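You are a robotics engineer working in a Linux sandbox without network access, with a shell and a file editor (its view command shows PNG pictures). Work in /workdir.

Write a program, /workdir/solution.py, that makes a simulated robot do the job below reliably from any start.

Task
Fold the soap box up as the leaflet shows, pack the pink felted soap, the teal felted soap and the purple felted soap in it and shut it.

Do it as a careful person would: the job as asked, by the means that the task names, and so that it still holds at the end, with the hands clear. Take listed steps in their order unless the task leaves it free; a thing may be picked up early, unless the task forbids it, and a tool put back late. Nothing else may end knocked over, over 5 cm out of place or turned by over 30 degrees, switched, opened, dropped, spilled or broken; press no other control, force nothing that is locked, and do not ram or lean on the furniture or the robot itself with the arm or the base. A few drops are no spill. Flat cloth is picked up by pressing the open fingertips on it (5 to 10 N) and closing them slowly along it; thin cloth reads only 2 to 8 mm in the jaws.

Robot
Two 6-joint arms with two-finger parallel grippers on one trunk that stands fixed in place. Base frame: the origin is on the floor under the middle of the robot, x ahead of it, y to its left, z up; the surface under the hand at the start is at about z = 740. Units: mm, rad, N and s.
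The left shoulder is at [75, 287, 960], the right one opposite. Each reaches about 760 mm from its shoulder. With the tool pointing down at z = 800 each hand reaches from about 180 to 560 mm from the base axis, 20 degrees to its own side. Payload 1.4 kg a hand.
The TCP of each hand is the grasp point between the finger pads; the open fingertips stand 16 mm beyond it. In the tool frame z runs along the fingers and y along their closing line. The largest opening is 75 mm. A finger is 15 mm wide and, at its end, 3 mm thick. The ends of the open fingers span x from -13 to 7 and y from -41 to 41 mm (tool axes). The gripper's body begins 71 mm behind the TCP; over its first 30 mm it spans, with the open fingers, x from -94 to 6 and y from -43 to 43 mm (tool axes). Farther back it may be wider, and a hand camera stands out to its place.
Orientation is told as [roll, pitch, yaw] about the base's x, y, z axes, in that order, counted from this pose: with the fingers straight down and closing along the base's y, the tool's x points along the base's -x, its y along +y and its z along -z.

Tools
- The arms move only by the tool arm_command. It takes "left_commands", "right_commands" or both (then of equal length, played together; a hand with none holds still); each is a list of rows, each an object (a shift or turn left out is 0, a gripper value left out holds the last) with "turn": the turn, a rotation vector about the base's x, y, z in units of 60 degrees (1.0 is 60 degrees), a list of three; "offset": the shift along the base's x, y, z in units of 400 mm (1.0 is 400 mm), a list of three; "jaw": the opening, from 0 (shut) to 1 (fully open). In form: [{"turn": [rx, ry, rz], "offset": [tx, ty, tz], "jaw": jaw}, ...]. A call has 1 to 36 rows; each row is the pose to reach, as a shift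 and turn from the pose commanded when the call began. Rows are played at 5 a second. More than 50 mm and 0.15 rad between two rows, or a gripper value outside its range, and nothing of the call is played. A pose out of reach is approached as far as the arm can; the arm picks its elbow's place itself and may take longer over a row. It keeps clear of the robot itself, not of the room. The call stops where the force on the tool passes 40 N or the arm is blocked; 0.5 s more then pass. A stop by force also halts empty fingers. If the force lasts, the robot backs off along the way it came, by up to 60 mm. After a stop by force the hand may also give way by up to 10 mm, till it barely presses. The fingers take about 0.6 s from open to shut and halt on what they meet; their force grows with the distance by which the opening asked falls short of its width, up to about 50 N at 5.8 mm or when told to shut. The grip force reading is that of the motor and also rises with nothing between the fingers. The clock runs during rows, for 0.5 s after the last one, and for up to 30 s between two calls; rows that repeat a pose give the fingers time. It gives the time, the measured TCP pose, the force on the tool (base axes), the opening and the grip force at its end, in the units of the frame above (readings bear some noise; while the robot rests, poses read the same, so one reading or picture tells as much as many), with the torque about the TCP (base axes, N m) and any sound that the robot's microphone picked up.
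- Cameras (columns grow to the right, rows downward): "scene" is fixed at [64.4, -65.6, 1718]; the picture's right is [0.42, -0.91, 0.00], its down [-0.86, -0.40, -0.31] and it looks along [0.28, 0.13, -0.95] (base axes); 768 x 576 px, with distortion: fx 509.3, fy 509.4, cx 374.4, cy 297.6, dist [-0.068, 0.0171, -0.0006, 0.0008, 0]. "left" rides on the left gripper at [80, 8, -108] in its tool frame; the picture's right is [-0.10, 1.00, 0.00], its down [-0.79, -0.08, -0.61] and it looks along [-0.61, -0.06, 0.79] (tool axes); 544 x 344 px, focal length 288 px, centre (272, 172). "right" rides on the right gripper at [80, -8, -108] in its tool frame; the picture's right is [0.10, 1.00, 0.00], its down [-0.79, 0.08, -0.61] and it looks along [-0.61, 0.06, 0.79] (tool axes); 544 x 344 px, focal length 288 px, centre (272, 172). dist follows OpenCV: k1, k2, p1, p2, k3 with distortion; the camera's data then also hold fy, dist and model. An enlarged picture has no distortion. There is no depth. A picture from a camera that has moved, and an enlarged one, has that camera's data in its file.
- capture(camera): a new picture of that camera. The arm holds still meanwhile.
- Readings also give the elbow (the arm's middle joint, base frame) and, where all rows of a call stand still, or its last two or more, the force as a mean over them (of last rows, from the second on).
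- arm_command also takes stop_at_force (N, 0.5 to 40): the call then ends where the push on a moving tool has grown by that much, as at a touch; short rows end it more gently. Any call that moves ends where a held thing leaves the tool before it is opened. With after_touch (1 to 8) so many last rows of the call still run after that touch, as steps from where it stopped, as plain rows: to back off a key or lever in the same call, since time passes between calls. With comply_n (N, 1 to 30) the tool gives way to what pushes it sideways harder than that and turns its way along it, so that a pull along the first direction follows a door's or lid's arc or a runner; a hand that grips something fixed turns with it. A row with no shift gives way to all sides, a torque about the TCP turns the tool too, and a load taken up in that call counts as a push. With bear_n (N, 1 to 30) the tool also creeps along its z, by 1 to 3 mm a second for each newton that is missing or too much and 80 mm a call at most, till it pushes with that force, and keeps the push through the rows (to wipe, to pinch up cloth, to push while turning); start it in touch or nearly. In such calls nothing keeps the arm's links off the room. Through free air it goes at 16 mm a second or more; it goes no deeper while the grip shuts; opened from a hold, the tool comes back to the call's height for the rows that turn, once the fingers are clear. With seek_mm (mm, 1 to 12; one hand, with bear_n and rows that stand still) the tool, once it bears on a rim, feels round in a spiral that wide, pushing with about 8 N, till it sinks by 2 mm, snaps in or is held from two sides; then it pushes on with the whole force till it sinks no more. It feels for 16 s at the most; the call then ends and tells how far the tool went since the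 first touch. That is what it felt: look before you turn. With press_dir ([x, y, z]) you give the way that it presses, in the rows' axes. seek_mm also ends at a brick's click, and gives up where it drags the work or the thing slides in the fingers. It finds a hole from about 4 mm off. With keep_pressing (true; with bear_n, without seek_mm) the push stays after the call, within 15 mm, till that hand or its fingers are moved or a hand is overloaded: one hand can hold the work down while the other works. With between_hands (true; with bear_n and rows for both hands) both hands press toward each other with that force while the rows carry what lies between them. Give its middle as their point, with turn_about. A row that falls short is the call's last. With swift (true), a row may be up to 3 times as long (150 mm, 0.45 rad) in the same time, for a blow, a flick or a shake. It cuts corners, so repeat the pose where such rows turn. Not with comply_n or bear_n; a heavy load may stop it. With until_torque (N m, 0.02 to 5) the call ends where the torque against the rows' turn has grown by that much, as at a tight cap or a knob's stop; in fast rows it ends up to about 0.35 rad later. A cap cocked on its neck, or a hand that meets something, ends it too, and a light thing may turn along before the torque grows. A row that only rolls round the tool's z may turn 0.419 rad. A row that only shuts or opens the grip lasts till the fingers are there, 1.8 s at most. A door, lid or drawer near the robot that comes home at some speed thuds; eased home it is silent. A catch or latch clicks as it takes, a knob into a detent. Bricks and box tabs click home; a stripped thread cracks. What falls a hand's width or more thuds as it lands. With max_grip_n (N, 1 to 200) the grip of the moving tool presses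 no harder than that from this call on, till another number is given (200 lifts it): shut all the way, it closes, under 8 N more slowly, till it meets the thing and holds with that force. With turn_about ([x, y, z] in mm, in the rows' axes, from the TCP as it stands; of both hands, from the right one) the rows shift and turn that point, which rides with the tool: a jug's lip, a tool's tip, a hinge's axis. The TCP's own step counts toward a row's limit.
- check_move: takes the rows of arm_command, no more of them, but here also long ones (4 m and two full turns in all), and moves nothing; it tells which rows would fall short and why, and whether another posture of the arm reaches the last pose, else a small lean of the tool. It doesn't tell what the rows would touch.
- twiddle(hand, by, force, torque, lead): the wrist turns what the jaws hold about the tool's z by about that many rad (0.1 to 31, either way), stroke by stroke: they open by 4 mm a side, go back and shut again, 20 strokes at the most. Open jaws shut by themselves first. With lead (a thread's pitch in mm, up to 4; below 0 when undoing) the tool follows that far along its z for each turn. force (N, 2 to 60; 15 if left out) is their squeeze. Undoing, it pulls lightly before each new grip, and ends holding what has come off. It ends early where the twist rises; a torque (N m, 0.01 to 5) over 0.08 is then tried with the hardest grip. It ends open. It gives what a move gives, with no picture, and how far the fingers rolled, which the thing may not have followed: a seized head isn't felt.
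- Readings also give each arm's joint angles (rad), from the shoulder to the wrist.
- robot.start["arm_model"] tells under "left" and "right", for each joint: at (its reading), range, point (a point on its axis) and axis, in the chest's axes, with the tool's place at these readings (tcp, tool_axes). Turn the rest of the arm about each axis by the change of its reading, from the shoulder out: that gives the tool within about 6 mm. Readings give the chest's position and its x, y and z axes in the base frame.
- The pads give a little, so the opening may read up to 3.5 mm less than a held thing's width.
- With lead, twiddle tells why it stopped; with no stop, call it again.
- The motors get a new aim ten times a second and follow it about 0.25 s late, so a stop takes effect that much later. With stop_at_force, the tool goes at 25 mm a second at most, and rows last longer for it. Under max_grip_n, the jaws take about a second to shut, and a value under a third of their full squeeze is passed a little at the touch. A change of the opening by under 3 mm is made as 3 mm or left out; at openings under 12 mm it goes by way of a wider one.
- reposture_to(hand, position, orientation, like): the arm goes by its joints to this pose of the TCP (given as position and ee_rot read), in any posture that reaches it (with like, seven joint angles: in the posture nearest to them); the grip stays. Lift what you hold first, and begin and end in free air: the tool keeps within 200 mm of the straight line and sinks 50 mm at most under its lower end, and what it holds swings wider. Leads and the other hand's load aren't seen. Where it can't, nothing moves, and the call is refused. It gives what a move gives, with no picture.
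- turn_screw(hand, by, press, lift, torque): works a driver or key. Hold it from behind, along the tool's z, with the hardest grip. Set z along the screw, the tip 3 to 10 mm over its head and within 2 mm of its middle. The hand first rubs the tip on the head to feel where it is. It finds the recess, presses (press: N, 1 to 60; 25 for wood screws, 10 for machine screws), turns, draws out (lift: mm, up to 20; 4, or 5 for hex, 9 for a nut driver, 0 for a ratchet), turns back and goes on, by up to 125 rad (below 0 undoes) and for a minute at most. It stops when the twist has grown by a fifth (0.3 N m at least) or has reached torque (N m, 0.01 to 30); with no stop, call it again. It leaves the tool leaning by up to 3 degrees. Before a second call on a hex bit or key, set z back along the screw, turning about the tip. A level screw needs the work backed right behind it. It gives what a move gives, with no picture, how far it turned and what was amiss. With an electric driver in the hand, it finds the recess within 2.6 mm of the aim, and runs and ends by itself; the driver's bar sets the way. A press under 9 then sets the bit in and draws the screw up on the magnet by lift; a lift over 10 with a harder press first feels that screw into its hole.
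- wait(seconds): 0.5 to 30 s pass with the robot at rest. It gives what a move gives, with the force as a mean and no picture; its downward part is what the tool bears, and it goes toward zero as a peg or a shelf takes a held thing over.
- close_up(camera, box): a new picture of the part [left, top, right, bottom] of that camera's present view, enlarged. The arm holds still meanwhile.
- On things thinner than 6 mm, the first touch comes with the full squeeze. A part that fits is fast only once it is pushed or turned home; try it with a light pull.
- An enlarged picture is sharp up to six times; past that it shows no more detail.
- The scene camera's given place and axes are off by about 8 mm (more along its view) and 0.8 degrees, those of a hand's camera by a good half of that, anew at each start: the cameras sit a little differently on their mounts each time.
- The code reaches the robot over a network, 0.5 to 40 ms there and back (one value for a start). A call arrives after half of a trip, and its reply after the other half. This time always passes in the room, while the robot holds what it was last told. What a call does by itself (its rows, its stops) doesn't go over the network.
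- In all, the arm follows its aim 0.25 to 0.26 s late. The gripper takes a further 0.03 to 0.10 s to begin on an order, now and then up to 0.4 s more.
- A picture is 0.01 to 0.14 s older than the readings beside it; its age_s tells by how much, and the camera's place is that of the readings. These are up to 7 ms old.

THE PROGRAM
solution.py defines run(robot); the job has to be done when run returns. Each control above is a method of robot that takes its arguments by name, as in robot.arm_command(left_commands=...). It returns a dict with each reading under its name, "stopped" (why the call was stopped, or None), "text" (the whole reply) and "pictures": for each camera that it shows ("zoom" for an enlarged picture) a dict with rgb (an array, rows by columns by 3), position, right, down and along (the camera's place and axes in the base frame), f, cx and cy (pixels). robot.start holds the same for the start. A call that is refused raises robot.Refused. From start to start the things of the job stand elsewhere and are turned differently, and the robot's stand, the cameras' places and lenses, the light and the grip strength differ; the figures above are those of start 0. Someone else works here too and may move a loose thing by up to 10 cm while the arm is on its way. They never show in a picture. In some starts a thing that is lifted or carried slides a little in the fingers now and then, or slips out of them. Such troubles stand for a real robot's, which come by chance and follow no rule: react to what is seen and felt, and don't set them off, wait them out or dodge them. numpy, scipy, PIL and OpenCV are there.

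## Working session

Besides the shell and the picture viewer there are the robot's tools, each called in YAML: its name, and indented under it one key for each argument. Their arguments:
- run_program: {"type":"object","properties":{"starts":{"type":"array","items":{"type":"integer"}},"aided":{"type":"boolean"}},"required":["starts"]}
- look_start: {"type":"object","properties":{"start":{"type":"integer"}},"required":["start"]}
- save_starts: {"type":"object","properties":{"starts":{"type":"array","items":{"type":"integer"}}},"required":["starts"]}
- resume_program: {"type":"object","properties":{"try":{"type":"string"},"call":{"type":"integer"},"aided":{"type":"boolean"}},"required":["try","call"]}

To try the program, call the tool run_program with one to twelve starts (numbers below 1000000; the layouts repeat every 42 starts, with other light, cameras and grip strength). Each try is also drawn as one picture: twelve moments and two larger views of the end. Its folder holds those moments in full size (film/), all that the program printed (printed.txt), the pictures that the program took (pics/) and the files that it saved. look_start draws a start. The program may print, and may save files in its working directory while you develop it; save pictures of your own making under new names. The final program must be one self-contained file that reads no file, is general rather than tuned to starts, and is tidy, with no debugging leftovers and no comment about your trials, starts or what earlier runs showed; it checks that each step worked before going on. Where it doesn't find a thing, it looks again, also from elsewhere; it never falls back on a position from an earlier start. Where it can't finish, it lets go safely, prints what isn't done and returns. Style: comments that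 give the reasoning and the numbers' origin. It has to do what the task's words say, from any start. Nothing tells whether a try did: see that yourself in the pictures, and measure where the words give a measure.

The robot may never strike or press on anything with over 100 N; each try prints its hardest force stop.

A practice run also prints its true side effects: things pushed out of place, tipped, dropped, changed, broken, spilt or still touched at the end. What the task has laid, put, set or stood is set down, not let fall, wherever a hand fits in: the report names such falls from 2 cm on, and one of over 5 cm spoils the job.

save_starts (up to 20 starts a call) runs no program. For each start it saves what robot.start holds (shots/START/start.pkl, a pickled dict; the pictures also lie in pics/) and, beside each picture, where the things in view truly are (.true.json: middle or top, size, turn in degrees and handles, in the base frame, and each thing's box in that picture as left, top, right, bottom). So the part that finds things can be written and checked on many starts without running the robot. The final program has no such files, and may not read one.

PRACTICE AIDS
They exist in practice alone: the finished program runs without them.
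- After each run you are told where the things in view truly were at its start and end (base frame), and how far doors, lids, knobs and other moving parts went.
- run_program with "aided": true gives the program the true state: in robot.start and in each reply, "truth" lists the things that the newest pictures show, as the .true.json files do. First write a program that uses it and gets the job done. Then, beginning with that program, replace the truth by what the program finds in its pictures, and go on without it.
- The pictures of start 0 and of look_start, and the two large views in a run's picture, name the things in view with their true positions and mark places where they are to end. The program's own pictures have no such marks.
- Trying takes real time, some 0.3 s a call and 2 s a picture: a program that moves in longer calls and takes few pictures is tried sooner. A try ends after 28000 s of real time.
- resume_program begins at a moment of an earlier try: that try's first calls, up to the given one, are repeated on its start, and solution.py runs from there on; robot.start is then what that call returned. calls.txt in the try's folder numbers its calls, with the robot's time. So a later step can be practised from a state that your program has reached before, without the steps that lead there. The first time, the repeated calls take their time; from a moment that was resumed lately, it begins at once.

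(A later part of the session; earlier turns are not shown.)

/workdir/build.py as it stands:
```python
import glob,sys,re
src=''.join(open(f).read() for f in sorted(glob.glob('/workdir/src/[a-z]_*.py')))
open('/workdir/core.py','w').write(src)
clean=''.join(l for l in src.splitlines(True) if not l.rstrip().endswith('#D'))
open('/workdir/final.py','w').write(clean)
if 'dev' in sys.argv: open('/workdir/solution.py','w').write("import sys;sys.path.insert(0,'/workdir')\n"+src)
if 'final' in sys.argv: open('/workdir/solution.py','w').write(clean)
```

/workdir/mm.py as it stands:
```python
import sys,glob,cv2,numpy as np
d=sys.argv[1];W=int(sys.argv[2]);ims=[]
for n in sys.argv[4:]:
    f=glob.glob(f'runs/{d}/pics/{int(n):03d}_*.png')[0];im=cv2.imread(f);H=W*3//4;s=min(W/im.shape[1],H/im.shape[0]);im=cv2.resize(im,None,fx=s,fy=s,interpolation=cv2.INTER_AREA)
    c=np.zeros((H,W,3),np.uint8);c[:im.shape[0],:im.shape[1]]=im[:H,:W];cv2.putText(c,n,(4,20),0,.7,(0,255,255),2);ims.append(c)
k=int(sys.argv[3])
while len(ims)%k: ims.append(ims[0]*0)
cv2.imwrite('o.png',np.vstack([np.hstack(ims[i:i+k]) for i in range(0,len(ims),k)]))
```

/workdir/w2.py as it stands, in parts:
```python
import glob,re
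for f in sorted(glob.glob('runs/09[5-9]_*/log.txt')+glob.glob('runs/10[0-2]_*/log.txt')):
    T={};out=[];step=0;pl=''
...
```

View /workdir/runs/115_start451/film.png

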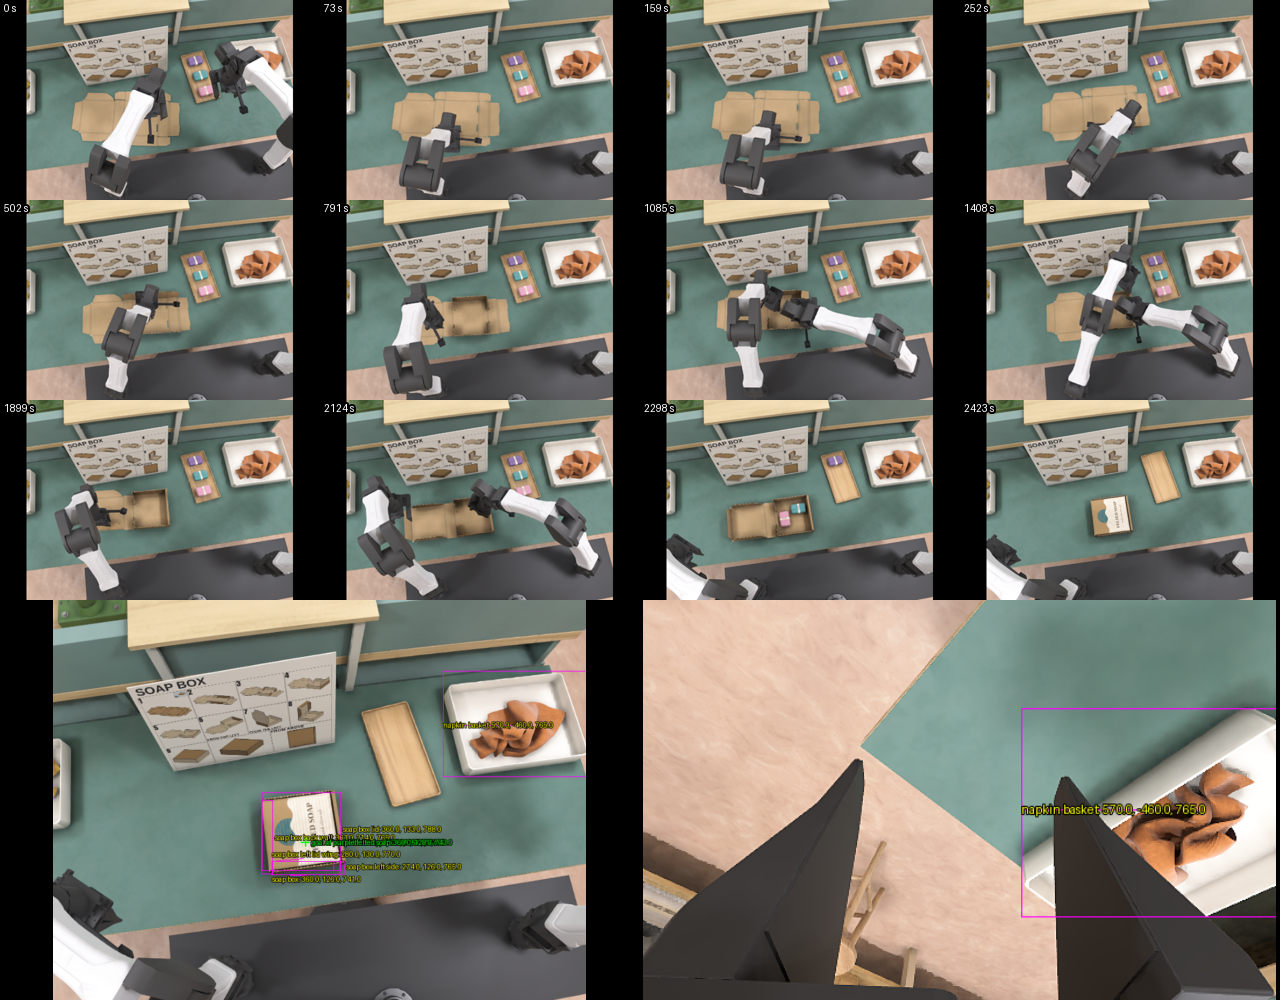

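```bash
cd /workdir && sed -n 128,150p src/d_move.py; sed -n 204,320p src/d_move.py
```

```text
        return aside(min((52, 80, 105, 130), key=cost))

    def resume(self):
        """Rows count from the last command, which a stop replaces: an absolute move makes it known again."""
        for h in HANDS:
            for tries_left in (2, 1, 0):
                q = np.clip(self.read_joints(h), Q_MIN + 0.04, Q_MAX - 0.04)
                p, R = forward(h, q, NO_ERRORS)
                try:
                    self.reading = self.robot.reposture_to(
                        hand=h, position=p.tolist(), orientation=Rotation.from_matrix(R @ DOWN).as_euler("xyz").tolist(),
                        like=np.insert(q, 2, 0).tolist())
                    break
                except self.robot.Refused:
                    if not tries_left:
                        raise
                    lift = [{"offset": [0, 0, k / 80]} for k in range(7)]
                    self.reading = self.robot.arm_command(**{h + "_commands": lift})
            self.sent[h], self.asked[h], self.lead[h] = q, q, np.zeros(6)
            self.goal[h] = Pose(*forward(h, q), at=(0, 0, 0))

    def read_joints(self, hand):
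    def play(self, paths, jaws=None, again=3):
        """Plays joint angles for one or both hands, and openings: a row for each, or more if it is far."""
        jaws, rows, self.fresh = jaws or {}, [], None
        origin = dict(self.sent)
        for i, ends in enumerate(zip(*paths.values())):
            last, count = dict(self.sent), 1
            for h, q in zip(paths, ends):
                self.command(h, q)
                # A row may be 50 mm and 0.15 rad long.
                fine = [forward(h, q, NO_ERRORS) for q in np.linspace(last[h], self.sent[h], 5)]
                for (p0, R0), (p1, R1) in zip(fine, fine[1:]):
                    size = max(np.linalg.norm(p1 - p0) / 42, np.linalg.norm(rotvec(R1 @ R0.T)) / 0.125)
                    count = max(count, int(4 * size) + 1)
            rows += [(i, {h: last[h] + (self.sent[h] - last[h]) * (k + 1) / count for h in paths}) for k in range(count)]
        for first in range(0, len(rows), 36):
            call = {h + "_commands": [] for h in paths}
            for h in paths:
                p0, R0 = forward(h, rows[first - 1][1][h] if first else origin[h], NO_ERRORS)
                for i, joints in rows[first:first + 36]:
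                    p, R = forward(h, joints[h], NO_ERRORS)
                    row = {"offset": ((p - p0) / 400).tolist(), "turn": (rotvec(R @ R0.T) / (np.pi / 3)).tolist()}
                    call[h + "_commands"].append(row | ({"jaw": float(np.clip(jaws[h][i] / 75, 0, 1))} if h in jaws else {}))
            trouble = self.send(**call)
            if trouble:
                # A panel that turns between the fingers counts as a thing that has left them: go on from there.
                slip = re.search(r"row (\d+).*left the tool", trouble)
                if not (slip and again):
                    raise Mishap("a move was cut short")
                i = rows[min(first + int(slip.group(1)), len(rows)) - 1][0]
                return self.play({h: paths[h][i:] for h in paths}, {h: jaws[h][i:] for h in jaws}, again - 1)

    def send(self, tool="arm_command", **call):
        """Makes a call; returns its text if it was cut short."""
        try:
            self.reading = getattr(self.robot, tool)(**call)
        except self.robot.Refused:
            self.resume()
            raise
        text = self.reading["text"]
        self.clicked |= bool(re.search("heard:.*click", text))
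        if self.reading["stopped"] or "out of reach" in text:
            self.resume()
            return text

    def command(self, hand, q):
        """Notes the joint angles to send. A joint stays behind by its friction, so they lead by that much."""
        lead = self.lead[hand]
        self.lead[hand] = lead + np.clip(2 * (q - self.asked[hand]), np.minimum(-FRICTION - lead, 0),
                                         np.maximum(FRICTION - lead, 0))
        self.sent[hand] = np.clip(q + self.lead[hand], Q_MIN + 0.01, Q_MAX - 0.01)
        self.asked[hand] = self.sent[hand] - self.lead[hand]

    def follow(self, hand, steps, jaws=None):
        """Plays one row for each pose and opening.

        If the other hand holds the card down, it answers most of every level push with the opposite one.
        """
        paths, hold = {hand: steps}, self.holding.get(OTHER[hand])
        if hold:
            paths[OTHER[hand]] = [hold.pushing(hold.force - step.force * [0.7, 0.7, 0]) for step in steps]
        if jaws is not None:
            self.jaw[hand] = jaws[-1]
        self.together(paths, None if jaws is None else {hand: jaws})

    def together(self, paths, jaws=None):
        self.play({h: [step.command(h) for step in steps] for h, steps in paths.items()}, jaws)
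        self.goal |= {h: steps[-1] for h, steps in paths.items()}
        trace(self, paths)  #D

    def move(self, hand, *poses, speed=12, rate=4, jaw=None):
        """Straight moves through the poses, at most `speed` mm and `rate` degrees a row."""
        steps = []
        for start, pose in zip((self.goal[hand], *poses), poses):
            (p0, R0), (p1, R1) = forward(hand, start.command(hand)), forward(hand, pose.command(hand))
            turned = np.degrees(np.linalg.norm(rotvec(R1 @ R0.T)))
            count = int(max(np.linalg.norm(p1 - p0) / speed, turned / rate)) + 1
            steps += [start.toward(pose, (k + 1) / count) for k in range(count)]
        self.follow(hand, steps, None if jaw is None else np.linspace(self.jaw[hand], jaw, len(steps) + 1)[1:])

    def grip(self, hand, opening, force=200, rows=3):
        """Works the fingers alone and returns their opening."""
        self.jaw[hand] = opening = float(np.clip(opening, 0, 75))
        if "passed its limit" in (self.send(**{hand + "_commands": [{"jaw": opening / 75}] * rows}, max_grip_n=force) or ""):
            raise Mishap("the fingers have jammed")
        trace(self, [hand])  #D
        return self.opening(hand)

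    def wait(self, seconds):
        if self.send("wait", seconds=seconds):
            raise Mishap("a hand was overloaded")

    def settle(self, hand, within=0.8):
        """In free air: adds to the command what the joints have fallen short by."""
        goal = self.goal[hand]
        for _ in range(4):
            if np.linalg.norm(self.pose(hand, goal.at).x - goal.x) < within:
                return
            short = self.asked[hand] - self.joints(hand)
            self.lead[hand] = np.clip(self.lead[hand] + short, -3 * FRICTION, 3 * FRICTION)
            self.play({hand: [self.asked[hand]]})
        if np.linalg.norm(self.pose(hand, goal.at).x - goal.x) > 12:
            self.resume()
            raise Mishap("a hand does not get to its place")

    def feel(self, hand):
        """The hand bears on a known height. That corrects the arm's model, and with it the force."""
        goal = self.goal[hand]
        felt = self.pose(hand, goal.at).x
        error = goal.x[2] - felt[2]
        log('   feel', hand[0], error)  #D
        if abs(error) < 14:
            self.belief.learn_height(hand, error_effects(hand, self.joints(hand), felt, KNOWN_ERRORS[hand])[2], error)
            self.believe(self.belief)
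            if abs(error) > 2:
                self.follow(hand, [goal] * 2)

    def clearance(self, hand, q, obstacles, opening=75):
```

```bash
cd /workdir && sed -n 438,620p src/f_fold.py; awk '$1>=585 && $1<=700' runs/115_start451/calls.txt | awk '{printf "%s:%s%s ", $1,$2,substr($4,1,1)}'
```

```text
LOCKED = dict.fromkeys(FRONT + ("near", "far", "near front ear", "far front ear"), 90)


def carry_front(hinge, box, depth, count=20):
    """The pinched inner wall stays upright while it draws the front wall up."""
    return [hinge.tip(box, vec(0, CARD / 2 + depth) + WALL * heading(a) + 7 * heading(a / 2 + 45), 0, 0, 0,
                      heading(a + 90) * min(a / 10, 3)) for a in np.linspace(0, 85, count)]


def on_front(hinge, box, height, roll, opening, force=(0, 0), outside=1.4):
    """The outer fingertip is on the standing front wall, or that far outside it."""
    return hinge.tip(box, (-outside, height), -roll, opening, 1, force)


class Ridge(Press):
    """The middle of the fingertips' 14 mm edge presses on the front wall's top, near one of its ends."""

    def __init__(self, u, tilt, away, twist):
        super().__init__((u, -81, 53), tilt, away, away + twist)
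        _, self.across, self.slope = abs(self.axes(Box((0, 0), 0))[:, 0])

    def pose(self, box, press=0, up=0):
        return Pose(box.world(self.spot) + EZ * up, self.axes(box), force=-EZ * press)


# The top is 7 mm wide. An edge that lies nearly level across it meets its highest line and stays on it.
RIDGES = [Ridge(*way) for way in itertools.product((73, -66), (25, 35, 15, 43), range(30, 151, 15), range(0, 360, 20))]
RIDGES = sorted((way for way in RIDGES if way.across > 0.55 and way.slope < 0.32),
                key=lambda way: way.slope - way.across / 2)


def plan_front(box, fixtures):
    def poses(hinge):
        return ([hinge.above(box), *carry_front(hinge, box, 25, 3), on_front(hinge, box, *ROLL[0][:3], outside=88)]
                + [on_front(hinge, box, *stage[:3], (4, -7)) for stage in (ROLL[0], ROLL[3], (8, 0, 10))])

    ridge = Partner("left", box.changed(LOCKED), fixtures, RIDGES, 28, NAMES[1:], slice(-1, None))
    return choose(hinges("front", ["right"], leans=(24, -24, 32, -32, 15, -15)), poses, fixtures, 50,
                  [base_holder("left", box, fixtures), ridge], 22)


def raise_front(rig, hinge):
    poses = carry_front(hinge, rig.box, max(stand_up(rig, "right", Hinge("top", 0, hinge.flip, hinge.lean)) - 8, 0))
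    rig.move("right", *poses)
    rig.wait(5)
    truth(rig, 'carried', 'right')  #D
    rig.move("right", *poses[:10:-1], poses[11].pushing())
    draw_out(rig, "right", 30, 60, 0)


def roll_front(rig, hinge):
    """The outer finger pushes the wall up against the ears; the inner one comes over and closes on it.

    Returns whether the inner wall has got down past the ears. One that is creased from an earlier try
    would go down before them, so then the outer finger first stands the wall up by itself.
    """
    box, wall, more, down, creased = rig.box, -1.4, 0, 3, "inner" in rig.flattened

    def stand(height, roll, opening, push, short=0):
        return on_front(hinge, box, height, roll, opening, (push, -down * bool(push)), short - wall)

    start = stand(*ROLL[0][:3], 0, 87)
    rig.travel("right", start.withdrawn(15, 15), jaw=75 if creased else ROLL[0][2])
    rig.move("right", start, speed=8)
    if creased:
        arc = [hinge.tip(box, 35 * heading(a) + 1.4 * heading(a - 90), -ROLL[0][1], 75, 1, push * heading(a + 90))
               for a, push in ((45, 0), (55, 1.5), (70, 2.5), (90, 3))]
        rig.move("right", *arc, speed=6)
        truth(rig, f'stood {hinge.felt(rig, "right", 1)}', 'right')  #D
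        rig.move("right", stand(*ROLL[0]), jaw=ROLL[0][2], speed=5)
    # The wrist gives 6 mm to a newton and the tip rises as it does: aimed short of the wall, it would go over the top.
    for k in range(3):
        if k or not creased:
            rig.move("right", stand(*ROLL[0][:3], 0, 22), stand(*ROLL[0]), speed=8)
        short = hinge.felt(rig, "right", 1)[0] - wall
        truth(rig, f'touch {hinge.felt(rig, "right", 1)}', 'right')  #D
        wall = np.clip(wall + short * (short > -2), -5, 10)
        if short < 4:
            break
    for height, roll, opening, push in ROLL[1:]:
        for _ in range(4):
            pose = stand(height, roll, opening, push + more)
            rig.move("right", pose, jaw=opening, rate=3, speed=6)
            inward, up = hinge.felt(rig, "right", 1)
            # The card lifts the hand, and the wall may lean out: both are answered in the next move.
            down = np.clip(-rig.push("right", pose.at)[2], 3, 12 if roll else 16)
            more += inward < wall - 4 and more < 3
            if up < height + 7 and inward > wall - 4:
                break
        truth(rig, f'roll {roll} {opening} {hinge.felt(rig, "right", 1)} {down:.0f} {more}', 'right')  #D
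        if up > 42:
            return False
        if roll < 10:
            rig.flattened.add("inner")
    rig.grip("right", 0, 12, 6)
    # Without the holder, a level push would slide the box away.
    rig.move("right", rig.pose("right", pose.at).pushing(-EZ * 5))
    return rig.opening("right") < 14


def lock_front(rig, ridge):
    """A light grip holds the tabs over their slots, and a press on the wall's top sends them in.

    A hard grip draws the tabs to the slots more surely, but it holds the top up. They click when the top
    is still 10 degrees short, so one more press follows with the grip off.
    """
    def at(press, up=0):
        pose = ridge.pose(rig.box, press, up)
        return pose.shifted(rig.box.R @ EY * aside, pose.force)

    aside, missed = 0, True
    for press in (22, 28, 28, 28, 28, 28):
        last = rig.clicked
        if missed:
            # The roll shifts the box, and the left arm errs in its own way in this posture.
            draw_out(rig, "left", back=40)
            rig.travel("left", at(0, 45))
            rig.belief.angles |= LOCKED if last else dict(zip(FRONT, (90, 52, 120)))
            rig.unsure, unsure = {}, rig.unsure
            with contextlib.suppress(Mishap):
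                rig.observe("left", mm=12)
            rig.unsure = unsure
        # Fingers that slide off the top land hard enough to stop the call.
        with contextlib.suppress(Mishap):
            rig.move("left", at(0, 10))
            rig.settle("left")
            rig.move("left", at(2), at(press), speed=4)
            truth(rig, f'ridge {press} {rig.box.local(rig.pose("left").x)} {rig.opening("right")}', 'right')  #D
            for opening, force in ((0, 30), (13, 12), (0, 10)):
                if not rig.clicked and rig.box.local(rig.pose("left").x)[2] > 44:
                    rig.grip("right", opening, force, 5)
                    truth(rig, f'jaws {opening} {force} {rig.opening("right")}', 'right')  #D
            if rig.clicked:
                rig.grip("right", 16, rows=5)
                truth(rig, f'free {rig.box.local(rig.pose("left").x)}', 'right')  #D
        _, across, up = rig.box.local(rig.pose("left").x) - ridge.spot
        missed = up < (-10 if rig.clicked else -5) or abs(across - aside) > 5
        if missed:
            aside -= np.clip(across - aside, -3, 3)
            if not rig.clicked:
                rig.grip("right", 0, 10, 5)
        else:
            rig.move("left", rig.pose("left"), at(0, 10), speed=6)
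        if last and up > -10 or not rig.clicked and rig.opening("right") > 14:
            return


def fold_front(rig):
    """The tabs may also stand on the base and hold by friction: only their click tells that they are in."""
    for _ in range(5):
        if rig.box.angles["top"] > 70 and rig.clicked:
            rig.belief.angles |= LOCKED
            return
        if rig.box.angles["front"] < 15:
            prise_up(rig, "top", 23)
        make_room(rig, lambda box, fixtures: plan_front(box, fixtures).margin)
        _, hand, hinge, (holder, ridge) = feasible(plan_front(rig.box, rig.fixtures), "the front wall")
        # The wrist is bent far for the roll, and its errors in that posture show only in a look from there.
        low = on_front(hinge, rig.box, 85, 50, 75, outside=115)
        if joint_room(q := low.joints(hand)) > 0.03 and rig.clearance(hand, q, rig.obstacles(hand)) > 12:
            hover(rig, hand, low)
        hover(rig, hand, hinge.above(rig.box))
        hold_down(rig, "left", holder)
        rig.unsure[FRONT] = FRONT_STATES
        if rig.box.angles["front"] < 25:
            raise_front(rig, hinge)
            rig.belief.angles |= dict(zip(FRONT, (40, 12, 18)))
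        keep(rig, 'raised%d' % rig.robot.n)  #D
        if roll_front(rig, hinge):
            keep(rig, 'rolled%d' % rig.robot.n)  #D
            lock_front(rig, ridge)
        rig.belief.angles |= LOCKED if rig.clicked else dict.fromkeys(FRONT, 90)
        # A wall that is not locked springs back as the jaws open, and would push the box away.
        draw_out(rig, "right", 30 if rig.clicked else 60, 60, 0)
        draw_out(rig, "left", back=40)
        hover(rig, hand, hinge.above(rig.box), 30)
    raise Mishap("the tabs do not stay in their slots")


# ---------------------------------------------------------------- the back wall and the lid

LID = 163.5
BACK = ("back", "lid")
585:1096.0c 586:1096.1c 587:1098.7a 588:1098.7c 589:1098.7c 590:1102.5a 591:1103.8a 592:1104.5a 593:1105.2a 594:1105.9a 595:1106.6a 596:1109.8a 597:1113.3a 598:1114.6a 599:1119.5a 600:1122.6a 601:1123.9a 602:1124.8a 603:1125.7a 604:1126.6a 605:1128.1a 606:1130.2a 607:1130.9r 608:1131.6r 609:1132.5a 610:1133.6a 611:1134.7a 612:1135.9a 613:1137.6a 614:1138.8a 615:1139.9a 616:1141.0a 617:1142.7a 618:1144.0a 619:1146.3a 620:1154.0a 621:1155.0a 622:1155.0c 623:1155.0c 624:1156.3a 625:1157.1a 626:1157.8a 627:1158.5a 628:1159.4a 629:1164.6a 630:1166.1a 631:1167.6a 632:1169.3a 633:1173.5a 634:1174.2a 635:1174.9a 636:1175.6a 637:1176.3a 638:1182.6a 639:1183.5r 640:1184.2r 641:1185.5a 642:1186.2a 643:1186.9a 644:1187.6a 645:1188.3a 646:1193.4a 647:1194.2r 648:1194.9r 649:1196.0a 650:1196.7a 651:1202.0a 652:1202.8r 653:1203.5r 654:1204.6a 655:1205.3a 656:1206.0a 657:1206.7a 658:1207.4a 659:1212.8a 660:1213.5r 661:1214.2r 662:1215.5a 663:1216.2a 664:1216.9a 665:1222.0a 666:1222.8r 667:1223.5r 668:1224.6a 669:1225.9a 670:1227.6a 671:1228.3a 672:1230.2a 673:1231.3a 674:1232.6a 675:1233.9a 676:1235.0a 677:1235.9a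 678:1236.8a 679:1237.5a 680:1238.8a 681:1239.7a 682:1240.8a 683:1241.8a 684:1246.5a 685:1251.2a 686:1251.2c 687:1251.8c 688:1256.7a 689:1256.7c 690:1256.7c 691:1258.2a 692:1259.0r 693:1259.7r 694:1260.4a 695:1261.5a 696:1263.0a 697:1266.9a 698:1266.9c 699:1267.2c 700:1267.9c 
```

```bash
cd /workdir && grep -h -E "passed its limit|blocked" runs/0[89]*_*/log.txt runs/1*_*/log.txt | sed -E 's/TEXT [0-9]+//' | cut -c1-200 | sed -E 's/row [0-9]+/row N/' | sort | uniq -c | sort -rn | head -20; for f in runs/09*_*/log.txt runs/1*_*/log.txt; do grep -H -B2 -A1 -E "passed its limit" $f | grep -v feel | sed -E 's/runs\///; s/\/log.txt//' | cut -c1-140; done | tail -70
```

```text
     37    ['stopped in row N (left hand): the force on the tool passed its limit at 40 N (the readings are from after the stop)']
     12    ['stopped in row N (left hand): the arm was blocked (hand on something outside)']
      3    ['stopped in row N (left hand): the arm was blocked']
      2    ['heard: click, click', 'stopped in row N (left hand): the arm was blocked']
      1    ['the left forearm leant on something, up to 34 N', 'stopped in row N (left hand): the arm was blocked']
      1    ['stopped in row N (right hand): the force on the tool passed its limit at 79 N (the readings are from after the stop)']
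      1    ['stopped in row N (right hand): the force on the tool passed its limit at 49 N (the readings are from after the stop)']
      1    ['stopped in row N (right hand): the force on the tool passed its limit at 40 N (the readings are from after the stop)']
      1    ['stopped in row N (left hand): the force on the tool passed its limit at 60 N (the readings are from after the stop)']
      1    ['stopped in row N (left hand): the force on the tool passed its limit at 45 N (the readings are from after the stop)']
      1    ["left hand out of reach, approached as far as the arm can: row N (row 30: the arm would meet the robot's body; short by 3.0 mm and 0.017 rad)", 'stopped in row 31 (left hand): the arm was blocked
099_start33-MISHAP 51 a move was cut short
099_start37:  TEXT 195 ['stopped in row 3 (left hand): the force on the tool passed its limit at 40 N (the readings are from after the stop)
099_start37-MISHAP 197 a move was cut short
100_start17:  TEXT 103 ['stopped in row 4 (left hand): the force on the tool passed its limit at 40 N (the readings are from after the stop)
100_start17-MISHAP 105 a move was cut short
100_start24:  TEXT 270 ['stopped in row 3 (left hand): the force on the tool passed its limit at 40 N (the readings are from after the stop)
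100_start24-MISHAP 272 a move was cut short
100_start25-513 jaws 13 12 13.7 (413 170 -8) top=70 inner=109
100_start25-515 jaws 0 10 10.3 (412 170 -8) 
100_start25:  TEXT 522 ['stopped in row 24 (left hand): the force on the tool passed its limit at 45 N (the readings are from after the stop
100_start25-MISHAP 524 a move was cut short
100_start34:  TEXT 99 ['stopped in row 5 (left hand): the force on the tool passed its limit at 40 N (the readings are from after the stop)'
100_start34-MISHAP 101 a move was cut short
100_start4:  TEXT 870 ['stopped in row 19 (left hand): the force on the tool passed its limit at 40 N (the readings are from after the stop)
100_start4-MISHAP 872 a move was cut short
100_start8-655 ridge 22 [ 72.6 -80.6  51.9] 9.0 (393 124 -4 tilt 1) top=62 inner=117
100_start8-657 jaws 0 30 8.7 (393 124 -4 tilt 1) 
100_start8:  TEXT 658 ['stopped in row 2 (left hand): the force on the tool passed its limit at 40 N (the readings are from after the stop)'
100_start8-MISHAP 660 the fingers have jammed
101_start15:  TEXT 90 ['stopped in row 4 (left hand): the force on the tool passed its limit at 40 N (the readings are from after the stop)'
101_start15-MISHAP 92 a move was cut short
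--
101_start15:  TEXT 222 ['stopped in row 3 (left hand): the force on the tool passed its limit at 40 N (the readings are from after the stop)
101_start15-MISHAP 224 a move was cut short
--
101_start15:  TEXT 267 ['stopped in row 3 (left hand): the force on the tool passed its limit at 40 N (the readings are from after the stop)
101_start15-MISHAP 269 a move was cut short
101_start25-plan the near wing 10.1 left {'along': 200, 'flip': -1, 'lean': 0, 'roll': 35}
101_start25-726   seen 384 122 -4  !top=90 !inner=90 0.78 | (391 126 -4) 
101_start25:  TEXT 732 ['stopped in row 5 (left hand): the force on the tool passed its limit at 40 N (the readings are from after the stop)
101_start25-MISHAP 734 a move was cut short
101_start3:  TEXT 51 ['stopped in row 3 (left hand): the force on the tool passed its limit at 40 N (the readings are from after the stop)']
101_start3-MISHAP 53 a move was cut short
101_start5-222   seen 379 126 -6 far=38  0.85 | (384 123 -6) far=38
101_start5-plan the far 21.2 left {'along': 0, 'flip': 1, 'lean': 0, 'roll': 35}
101_start5:  TEXT 229 ['stopped in row 6 (left hand): the force on the tool passed its limit at 40 N (the readings are from after the stop)'
101_start5-MISHAP 231 a move was cut short
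101_start8:  TEXT 324 ['stopped in row 7 (left hand): the force on the tool passed its limit at 40 N (the readings are from after the stop)'
101_start8-MISHAP 326 a move was cut short
102_start43:  TEXT 83 ['stopped in row 3 (left hand): the force on the tool passed its limit at 40 N (the readings are from after the stop)'
102_start43-MISHAP 85 a move was cut short
102_start51:  TEXT 261 ['stopped in row 3 (left hand): the force on the tool passed its limit at 40 N (the readings are from after the stop)
102_start51-MISHAP 263 a move was cut short
102_start60:  TEXT 129 ['stopped in row 3 (left hand): the force on the tool passed its limit at 40 N (the readings are from after the stop)
102_start60-MISHAP 131 a move was cut short
--
102_start60-plan the near 21.2 left {'along': 0, 'flip': 1, 'lean': 0, 'roll': 35}
102_start60-139   seen 396 231 7   0.96 | (397 227 6) near=26
102_start60:  TEXT 146 ['stopped in row 6 (left hand): the force on the tool passed its limit at 40 N (the readings are from after the stop)
102_start60-MISHAP 148 a move was cut short
102_start62-544 jaws 13 12 12.6 (385 139 -7) NFE=90 top=70 inner=108 FFE=90
102_start62-546 jaws 0 10 10.3 (385 139 -7) 
102_start62:  TEXT 553 ['stopped in row 33 (left hand): the force on the tool passed its limit at 60 N (the readings are from after the stop
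102_start62-560   seen 384 135 -7  !near=80 !NFE=99 !top=52 !inner=120 !FFE=80 0.75 | (385 138 -7) top=72
102_start68:  TEXT 242 ['stopped in row 3 (left hand): the force on the tool passed its limit at 40 N (the readings are from after the stop)
102_start68-MISHAP 244 a move was cut short
114_start434:  TEXT 64 ['stopped in row 3 (left hand): the force on the tool passed its limit at 40 N (the readings are from after the stop)
114_start434-MISHAP 66 a move was cut short
114_start436:  TEXT 65 ['stopped in row 3 (left hand): the force on the tool passed its limit at 40 N (the readings are from after the stop)
114_start436-MISHAP 67 a move was cut short
--
114_start436:  TEXT 274 ['stopped in row 1 (left hand): the force on the tool passed its limit at 40 N (the readings are from after the stop
114_start436-MISHAP 276 the fingers have jammed
--
114_start436:  TEXT 299 ['stopped in row 3 (left hand): the force on the tool passed its limit at 40 N (the readings are from after the stop
114_start436-MISHAP 301 a move was cut short
114_start447:  TEXT 857 ['stopped in row 5 (left hand): the force on the tool passed its limit at 40 N (the readings are from after the stop
114_start447-MISHAP 859 a move was cut short
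114_start469:  TEXT 258 ['stopped in row 3 (left hand): the force on the tool passed its limit at 40 N (the readings are from after the stop
114_start469-MISHAP 260 a move was cut short
```

```bash
cd /workdir && python3 mm.py 115_start451 500 3 589 622 623 686 687 689 690 699; sed -n 60,92p src/d_move.py; sed -n 150,170p src/d_move.py
```

```text
class Pose:
    """The tool point `at` lies at x, with tool axes R, and pushes with `force`; all in the base frame."""

    def __init__(self, x, R, at=(0, 0, TIP), force=(0, 0, 0)):
        self.x, self.R, self.at, self.force = vec(*x), R, vec(*at), vec(*force)

    def shifted(self, by, force=(0, 0, 0)):
        return Pose(self.x + by, self.R, self.at, force)

    def withdrawn(self, back, up=0):
        return self.shifted(EZ * up - self.R[:, 2] * back)

    def pushing(self, force=(0, 0, 0)):
        return Pose(self.x, self.R, self.at, force)

    def toward(self, other, f):
        start = self.x + self.R @ (other.at - self.at)
        return Pose(start + (other.x - start) * f, rot(rotvec(other.R @ self.R.T) * f) @ self.R, other.at,
                    self.force + (other.force - self.force) * f)

    def joints(self, hand):
        return inverse(hand, self.x - self.R @ self.at, self.R)

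    def command(self, hand):
        """The joints are springs: aiming past the pose by torque over stiffness gives the force."""
        q = self.joints(hand)
        if q is None:
            raise Mishap("a pose is out of reach")
        return q + jacobian(hand, q, self.x)[:3].T @ self.force / 1000 / STIFFNESS if self.force.any() else q


class Rig:
    def read_joints(self, hand):
        return np.array(self.reading[hand + "_joint angles"])[[0, 1, 3, 4, 5, 6]]

    def flex(self, hand):
        """Under load the links give by a further 8 % of what the motors give, which no reading shows."""
        return 0.08 * (self.read_joints(hand) - self.asked[hand])

    def joints(self, hand):
        return self.read_joints(hand) + self.flex(hand)

    def pose(self, hand, at=(0, 0, TIP)):
        p, R = forward(hand, self.joints(hand))
        return Pose(p + R @ at, R, at)

    def push(self, hand, at):
        """The force at a tool point that would explain how far it has stayed behind its command."""
        q = self.joints(hand)
        J = jacobian(hand, q, self.pose(hand, at).x)[:3]
        return 1000 * np.linalg.solve(J / STIFFNESS @ J.T, J @ (self.asked[hand] - q))

    def opening(self, hand):Traceback (most recent call last):
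  File "/workdir/mm.py", line 4, in <module>
    f=glob.glob(f'runs/{d}/pics/{int(n):03d}_*.png')[0];im=cv2.imread(f);H=W*3//4;s=min(W/im.shape[1],H/im.shape[0]);im=cv2.resize(im,None,fx=s,fy=s,interpolation=cv2.INTER_AREA)
      ~~~~~~~~~~~~~~~~~~~~~~~~~~~~~~~~~~~~~~~~~~~~~~^^^
IndexError: list index out of range
```

View /workdir/o.png

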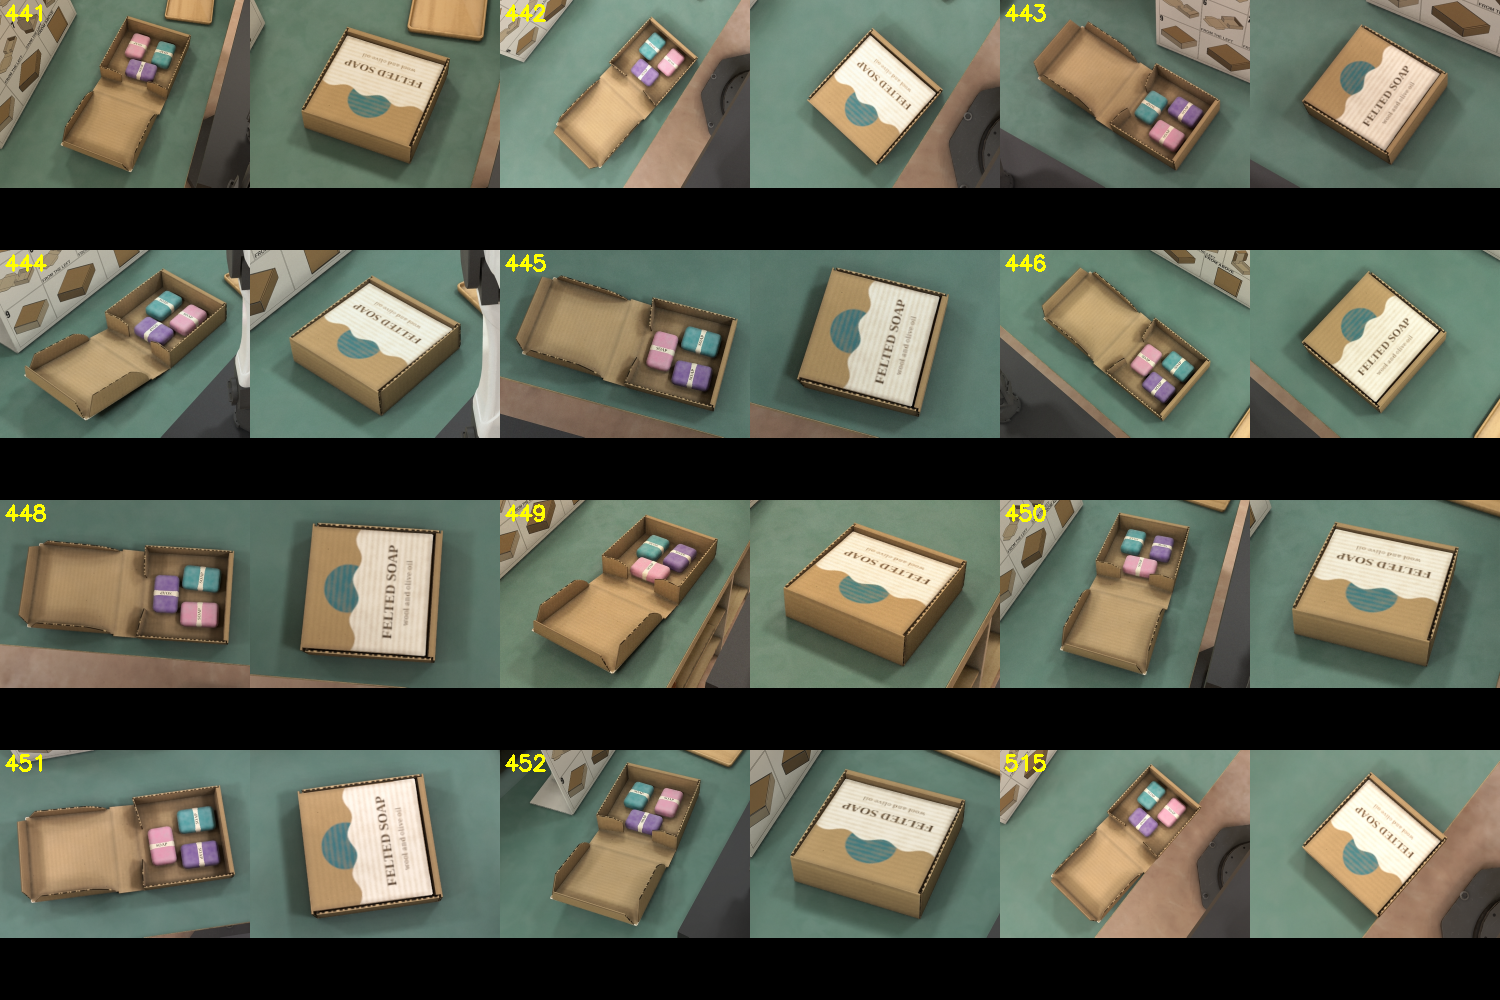

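```bash
cd /workdir && echo '{"attempts":8}' > cfg.json && python3 build.py dev && grep -l "at 79 N" runs/*/log.txt | xargs grep -B6 -A2 "at 79 N" | cut -c1-170; grep -l "leant on" runs/0[89]*/log.txt runs/1*/log.txt | xargs grep -H -B4 -A2 "leant on" | cut -c1-190
```

```text
   feel l -2.4
558 carried (447 163 10) front=69 top=6 inner=17
564 roll 45 45 [ 5.  33.7] 3 (447 163 10) 
565 roll 30 42 [ 5.2 34.4] 3 (447 163 10) 
569 roll 15 39 [ 6.4 37.8] 9 (447 163 10) NFE=104 front=92 top=24 inner=78 FFE=109
572 roll 5 35 [ 9.7 42.9] 19 (447 163 10) 
  TEXT 573 ['stopped in row 3 (right hand): the force on the tool passed its limit at 79 N (the readings are from after the stop)']
MISHAP 575 a move was cut short
584   seen 438 180 9 front=44 top=55 inner=56 !NFE=90 !FFE=98 0.89 | (437 180 9) 
runs/099_start4/log.txt-750   seen 431 125 -14   0.85 | (432 131 -13) 
runs/099_start4/log.txt-MISHAP 750 a pose is out of reach
runs/099_start4/log.txt-752   seen 429 125 -14 FW=24  0.86 | (432 131 -13) 
runs/099_start4/log.txt-plan the far wing 5.5 left {'along': 200, 'flip': -1, 'lean': 7, 'roll': 35}
runs/099_start4/log.txt:  TEXT 753 ['the left forearm leant on something, up to 34 N', 'stopped in row 13 (left hand): the arm was blocked']
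runs/099_start4/log.txt-MISHAP 755 a move was cut short
runs/099_start4/log.txt-759   seen 429 125 -14  !FW=24 0.87 | (432 131 -13) 
runs/099_start4/log.txt-plan the far wing 5.3 left {'along': 200, 'flip': -1, 'lean': 7, 'roll': 35}
runs/099_start4/log.txt:  TEXT 760 ['the left forearm leant on something, up to 6 N']
runs/099_start4/log.txt-762   seen 431 125 -14  !FW=24 0.84 | (432 131 -13) 
runs/099_start4/log.txt:  TEXT 763 ['the left forearm leant on something, up to 6 N']
runs/099_start4/log.txt-   feel l -2.4
runs/099_start4/log.txt-   feel l 1.5
--
runs/099_start4/log.txt-   feel l 0.5
runs/099_start4/log.txt-   feel l 1.6
runs/099_start4/log.txt-   feel l 0.7
runs/099_start4/log.txt-R far wing l -1 7 14 10N,17,13 7N,20,13 9N,20,12 8N,19,11 8N,18,9
runs/099_start4/log.txt:  TEXT 789 ['the left forearm leant on something, up to 12 N']
runs/099_start4/log.txt-791   seen 429 127 -14 FW=24  0.86 | (431 133 -14) FW=23
runs/099_start4/log.txt-793   seen 427 126 -14   0.88 | (431 133 -14) 
```

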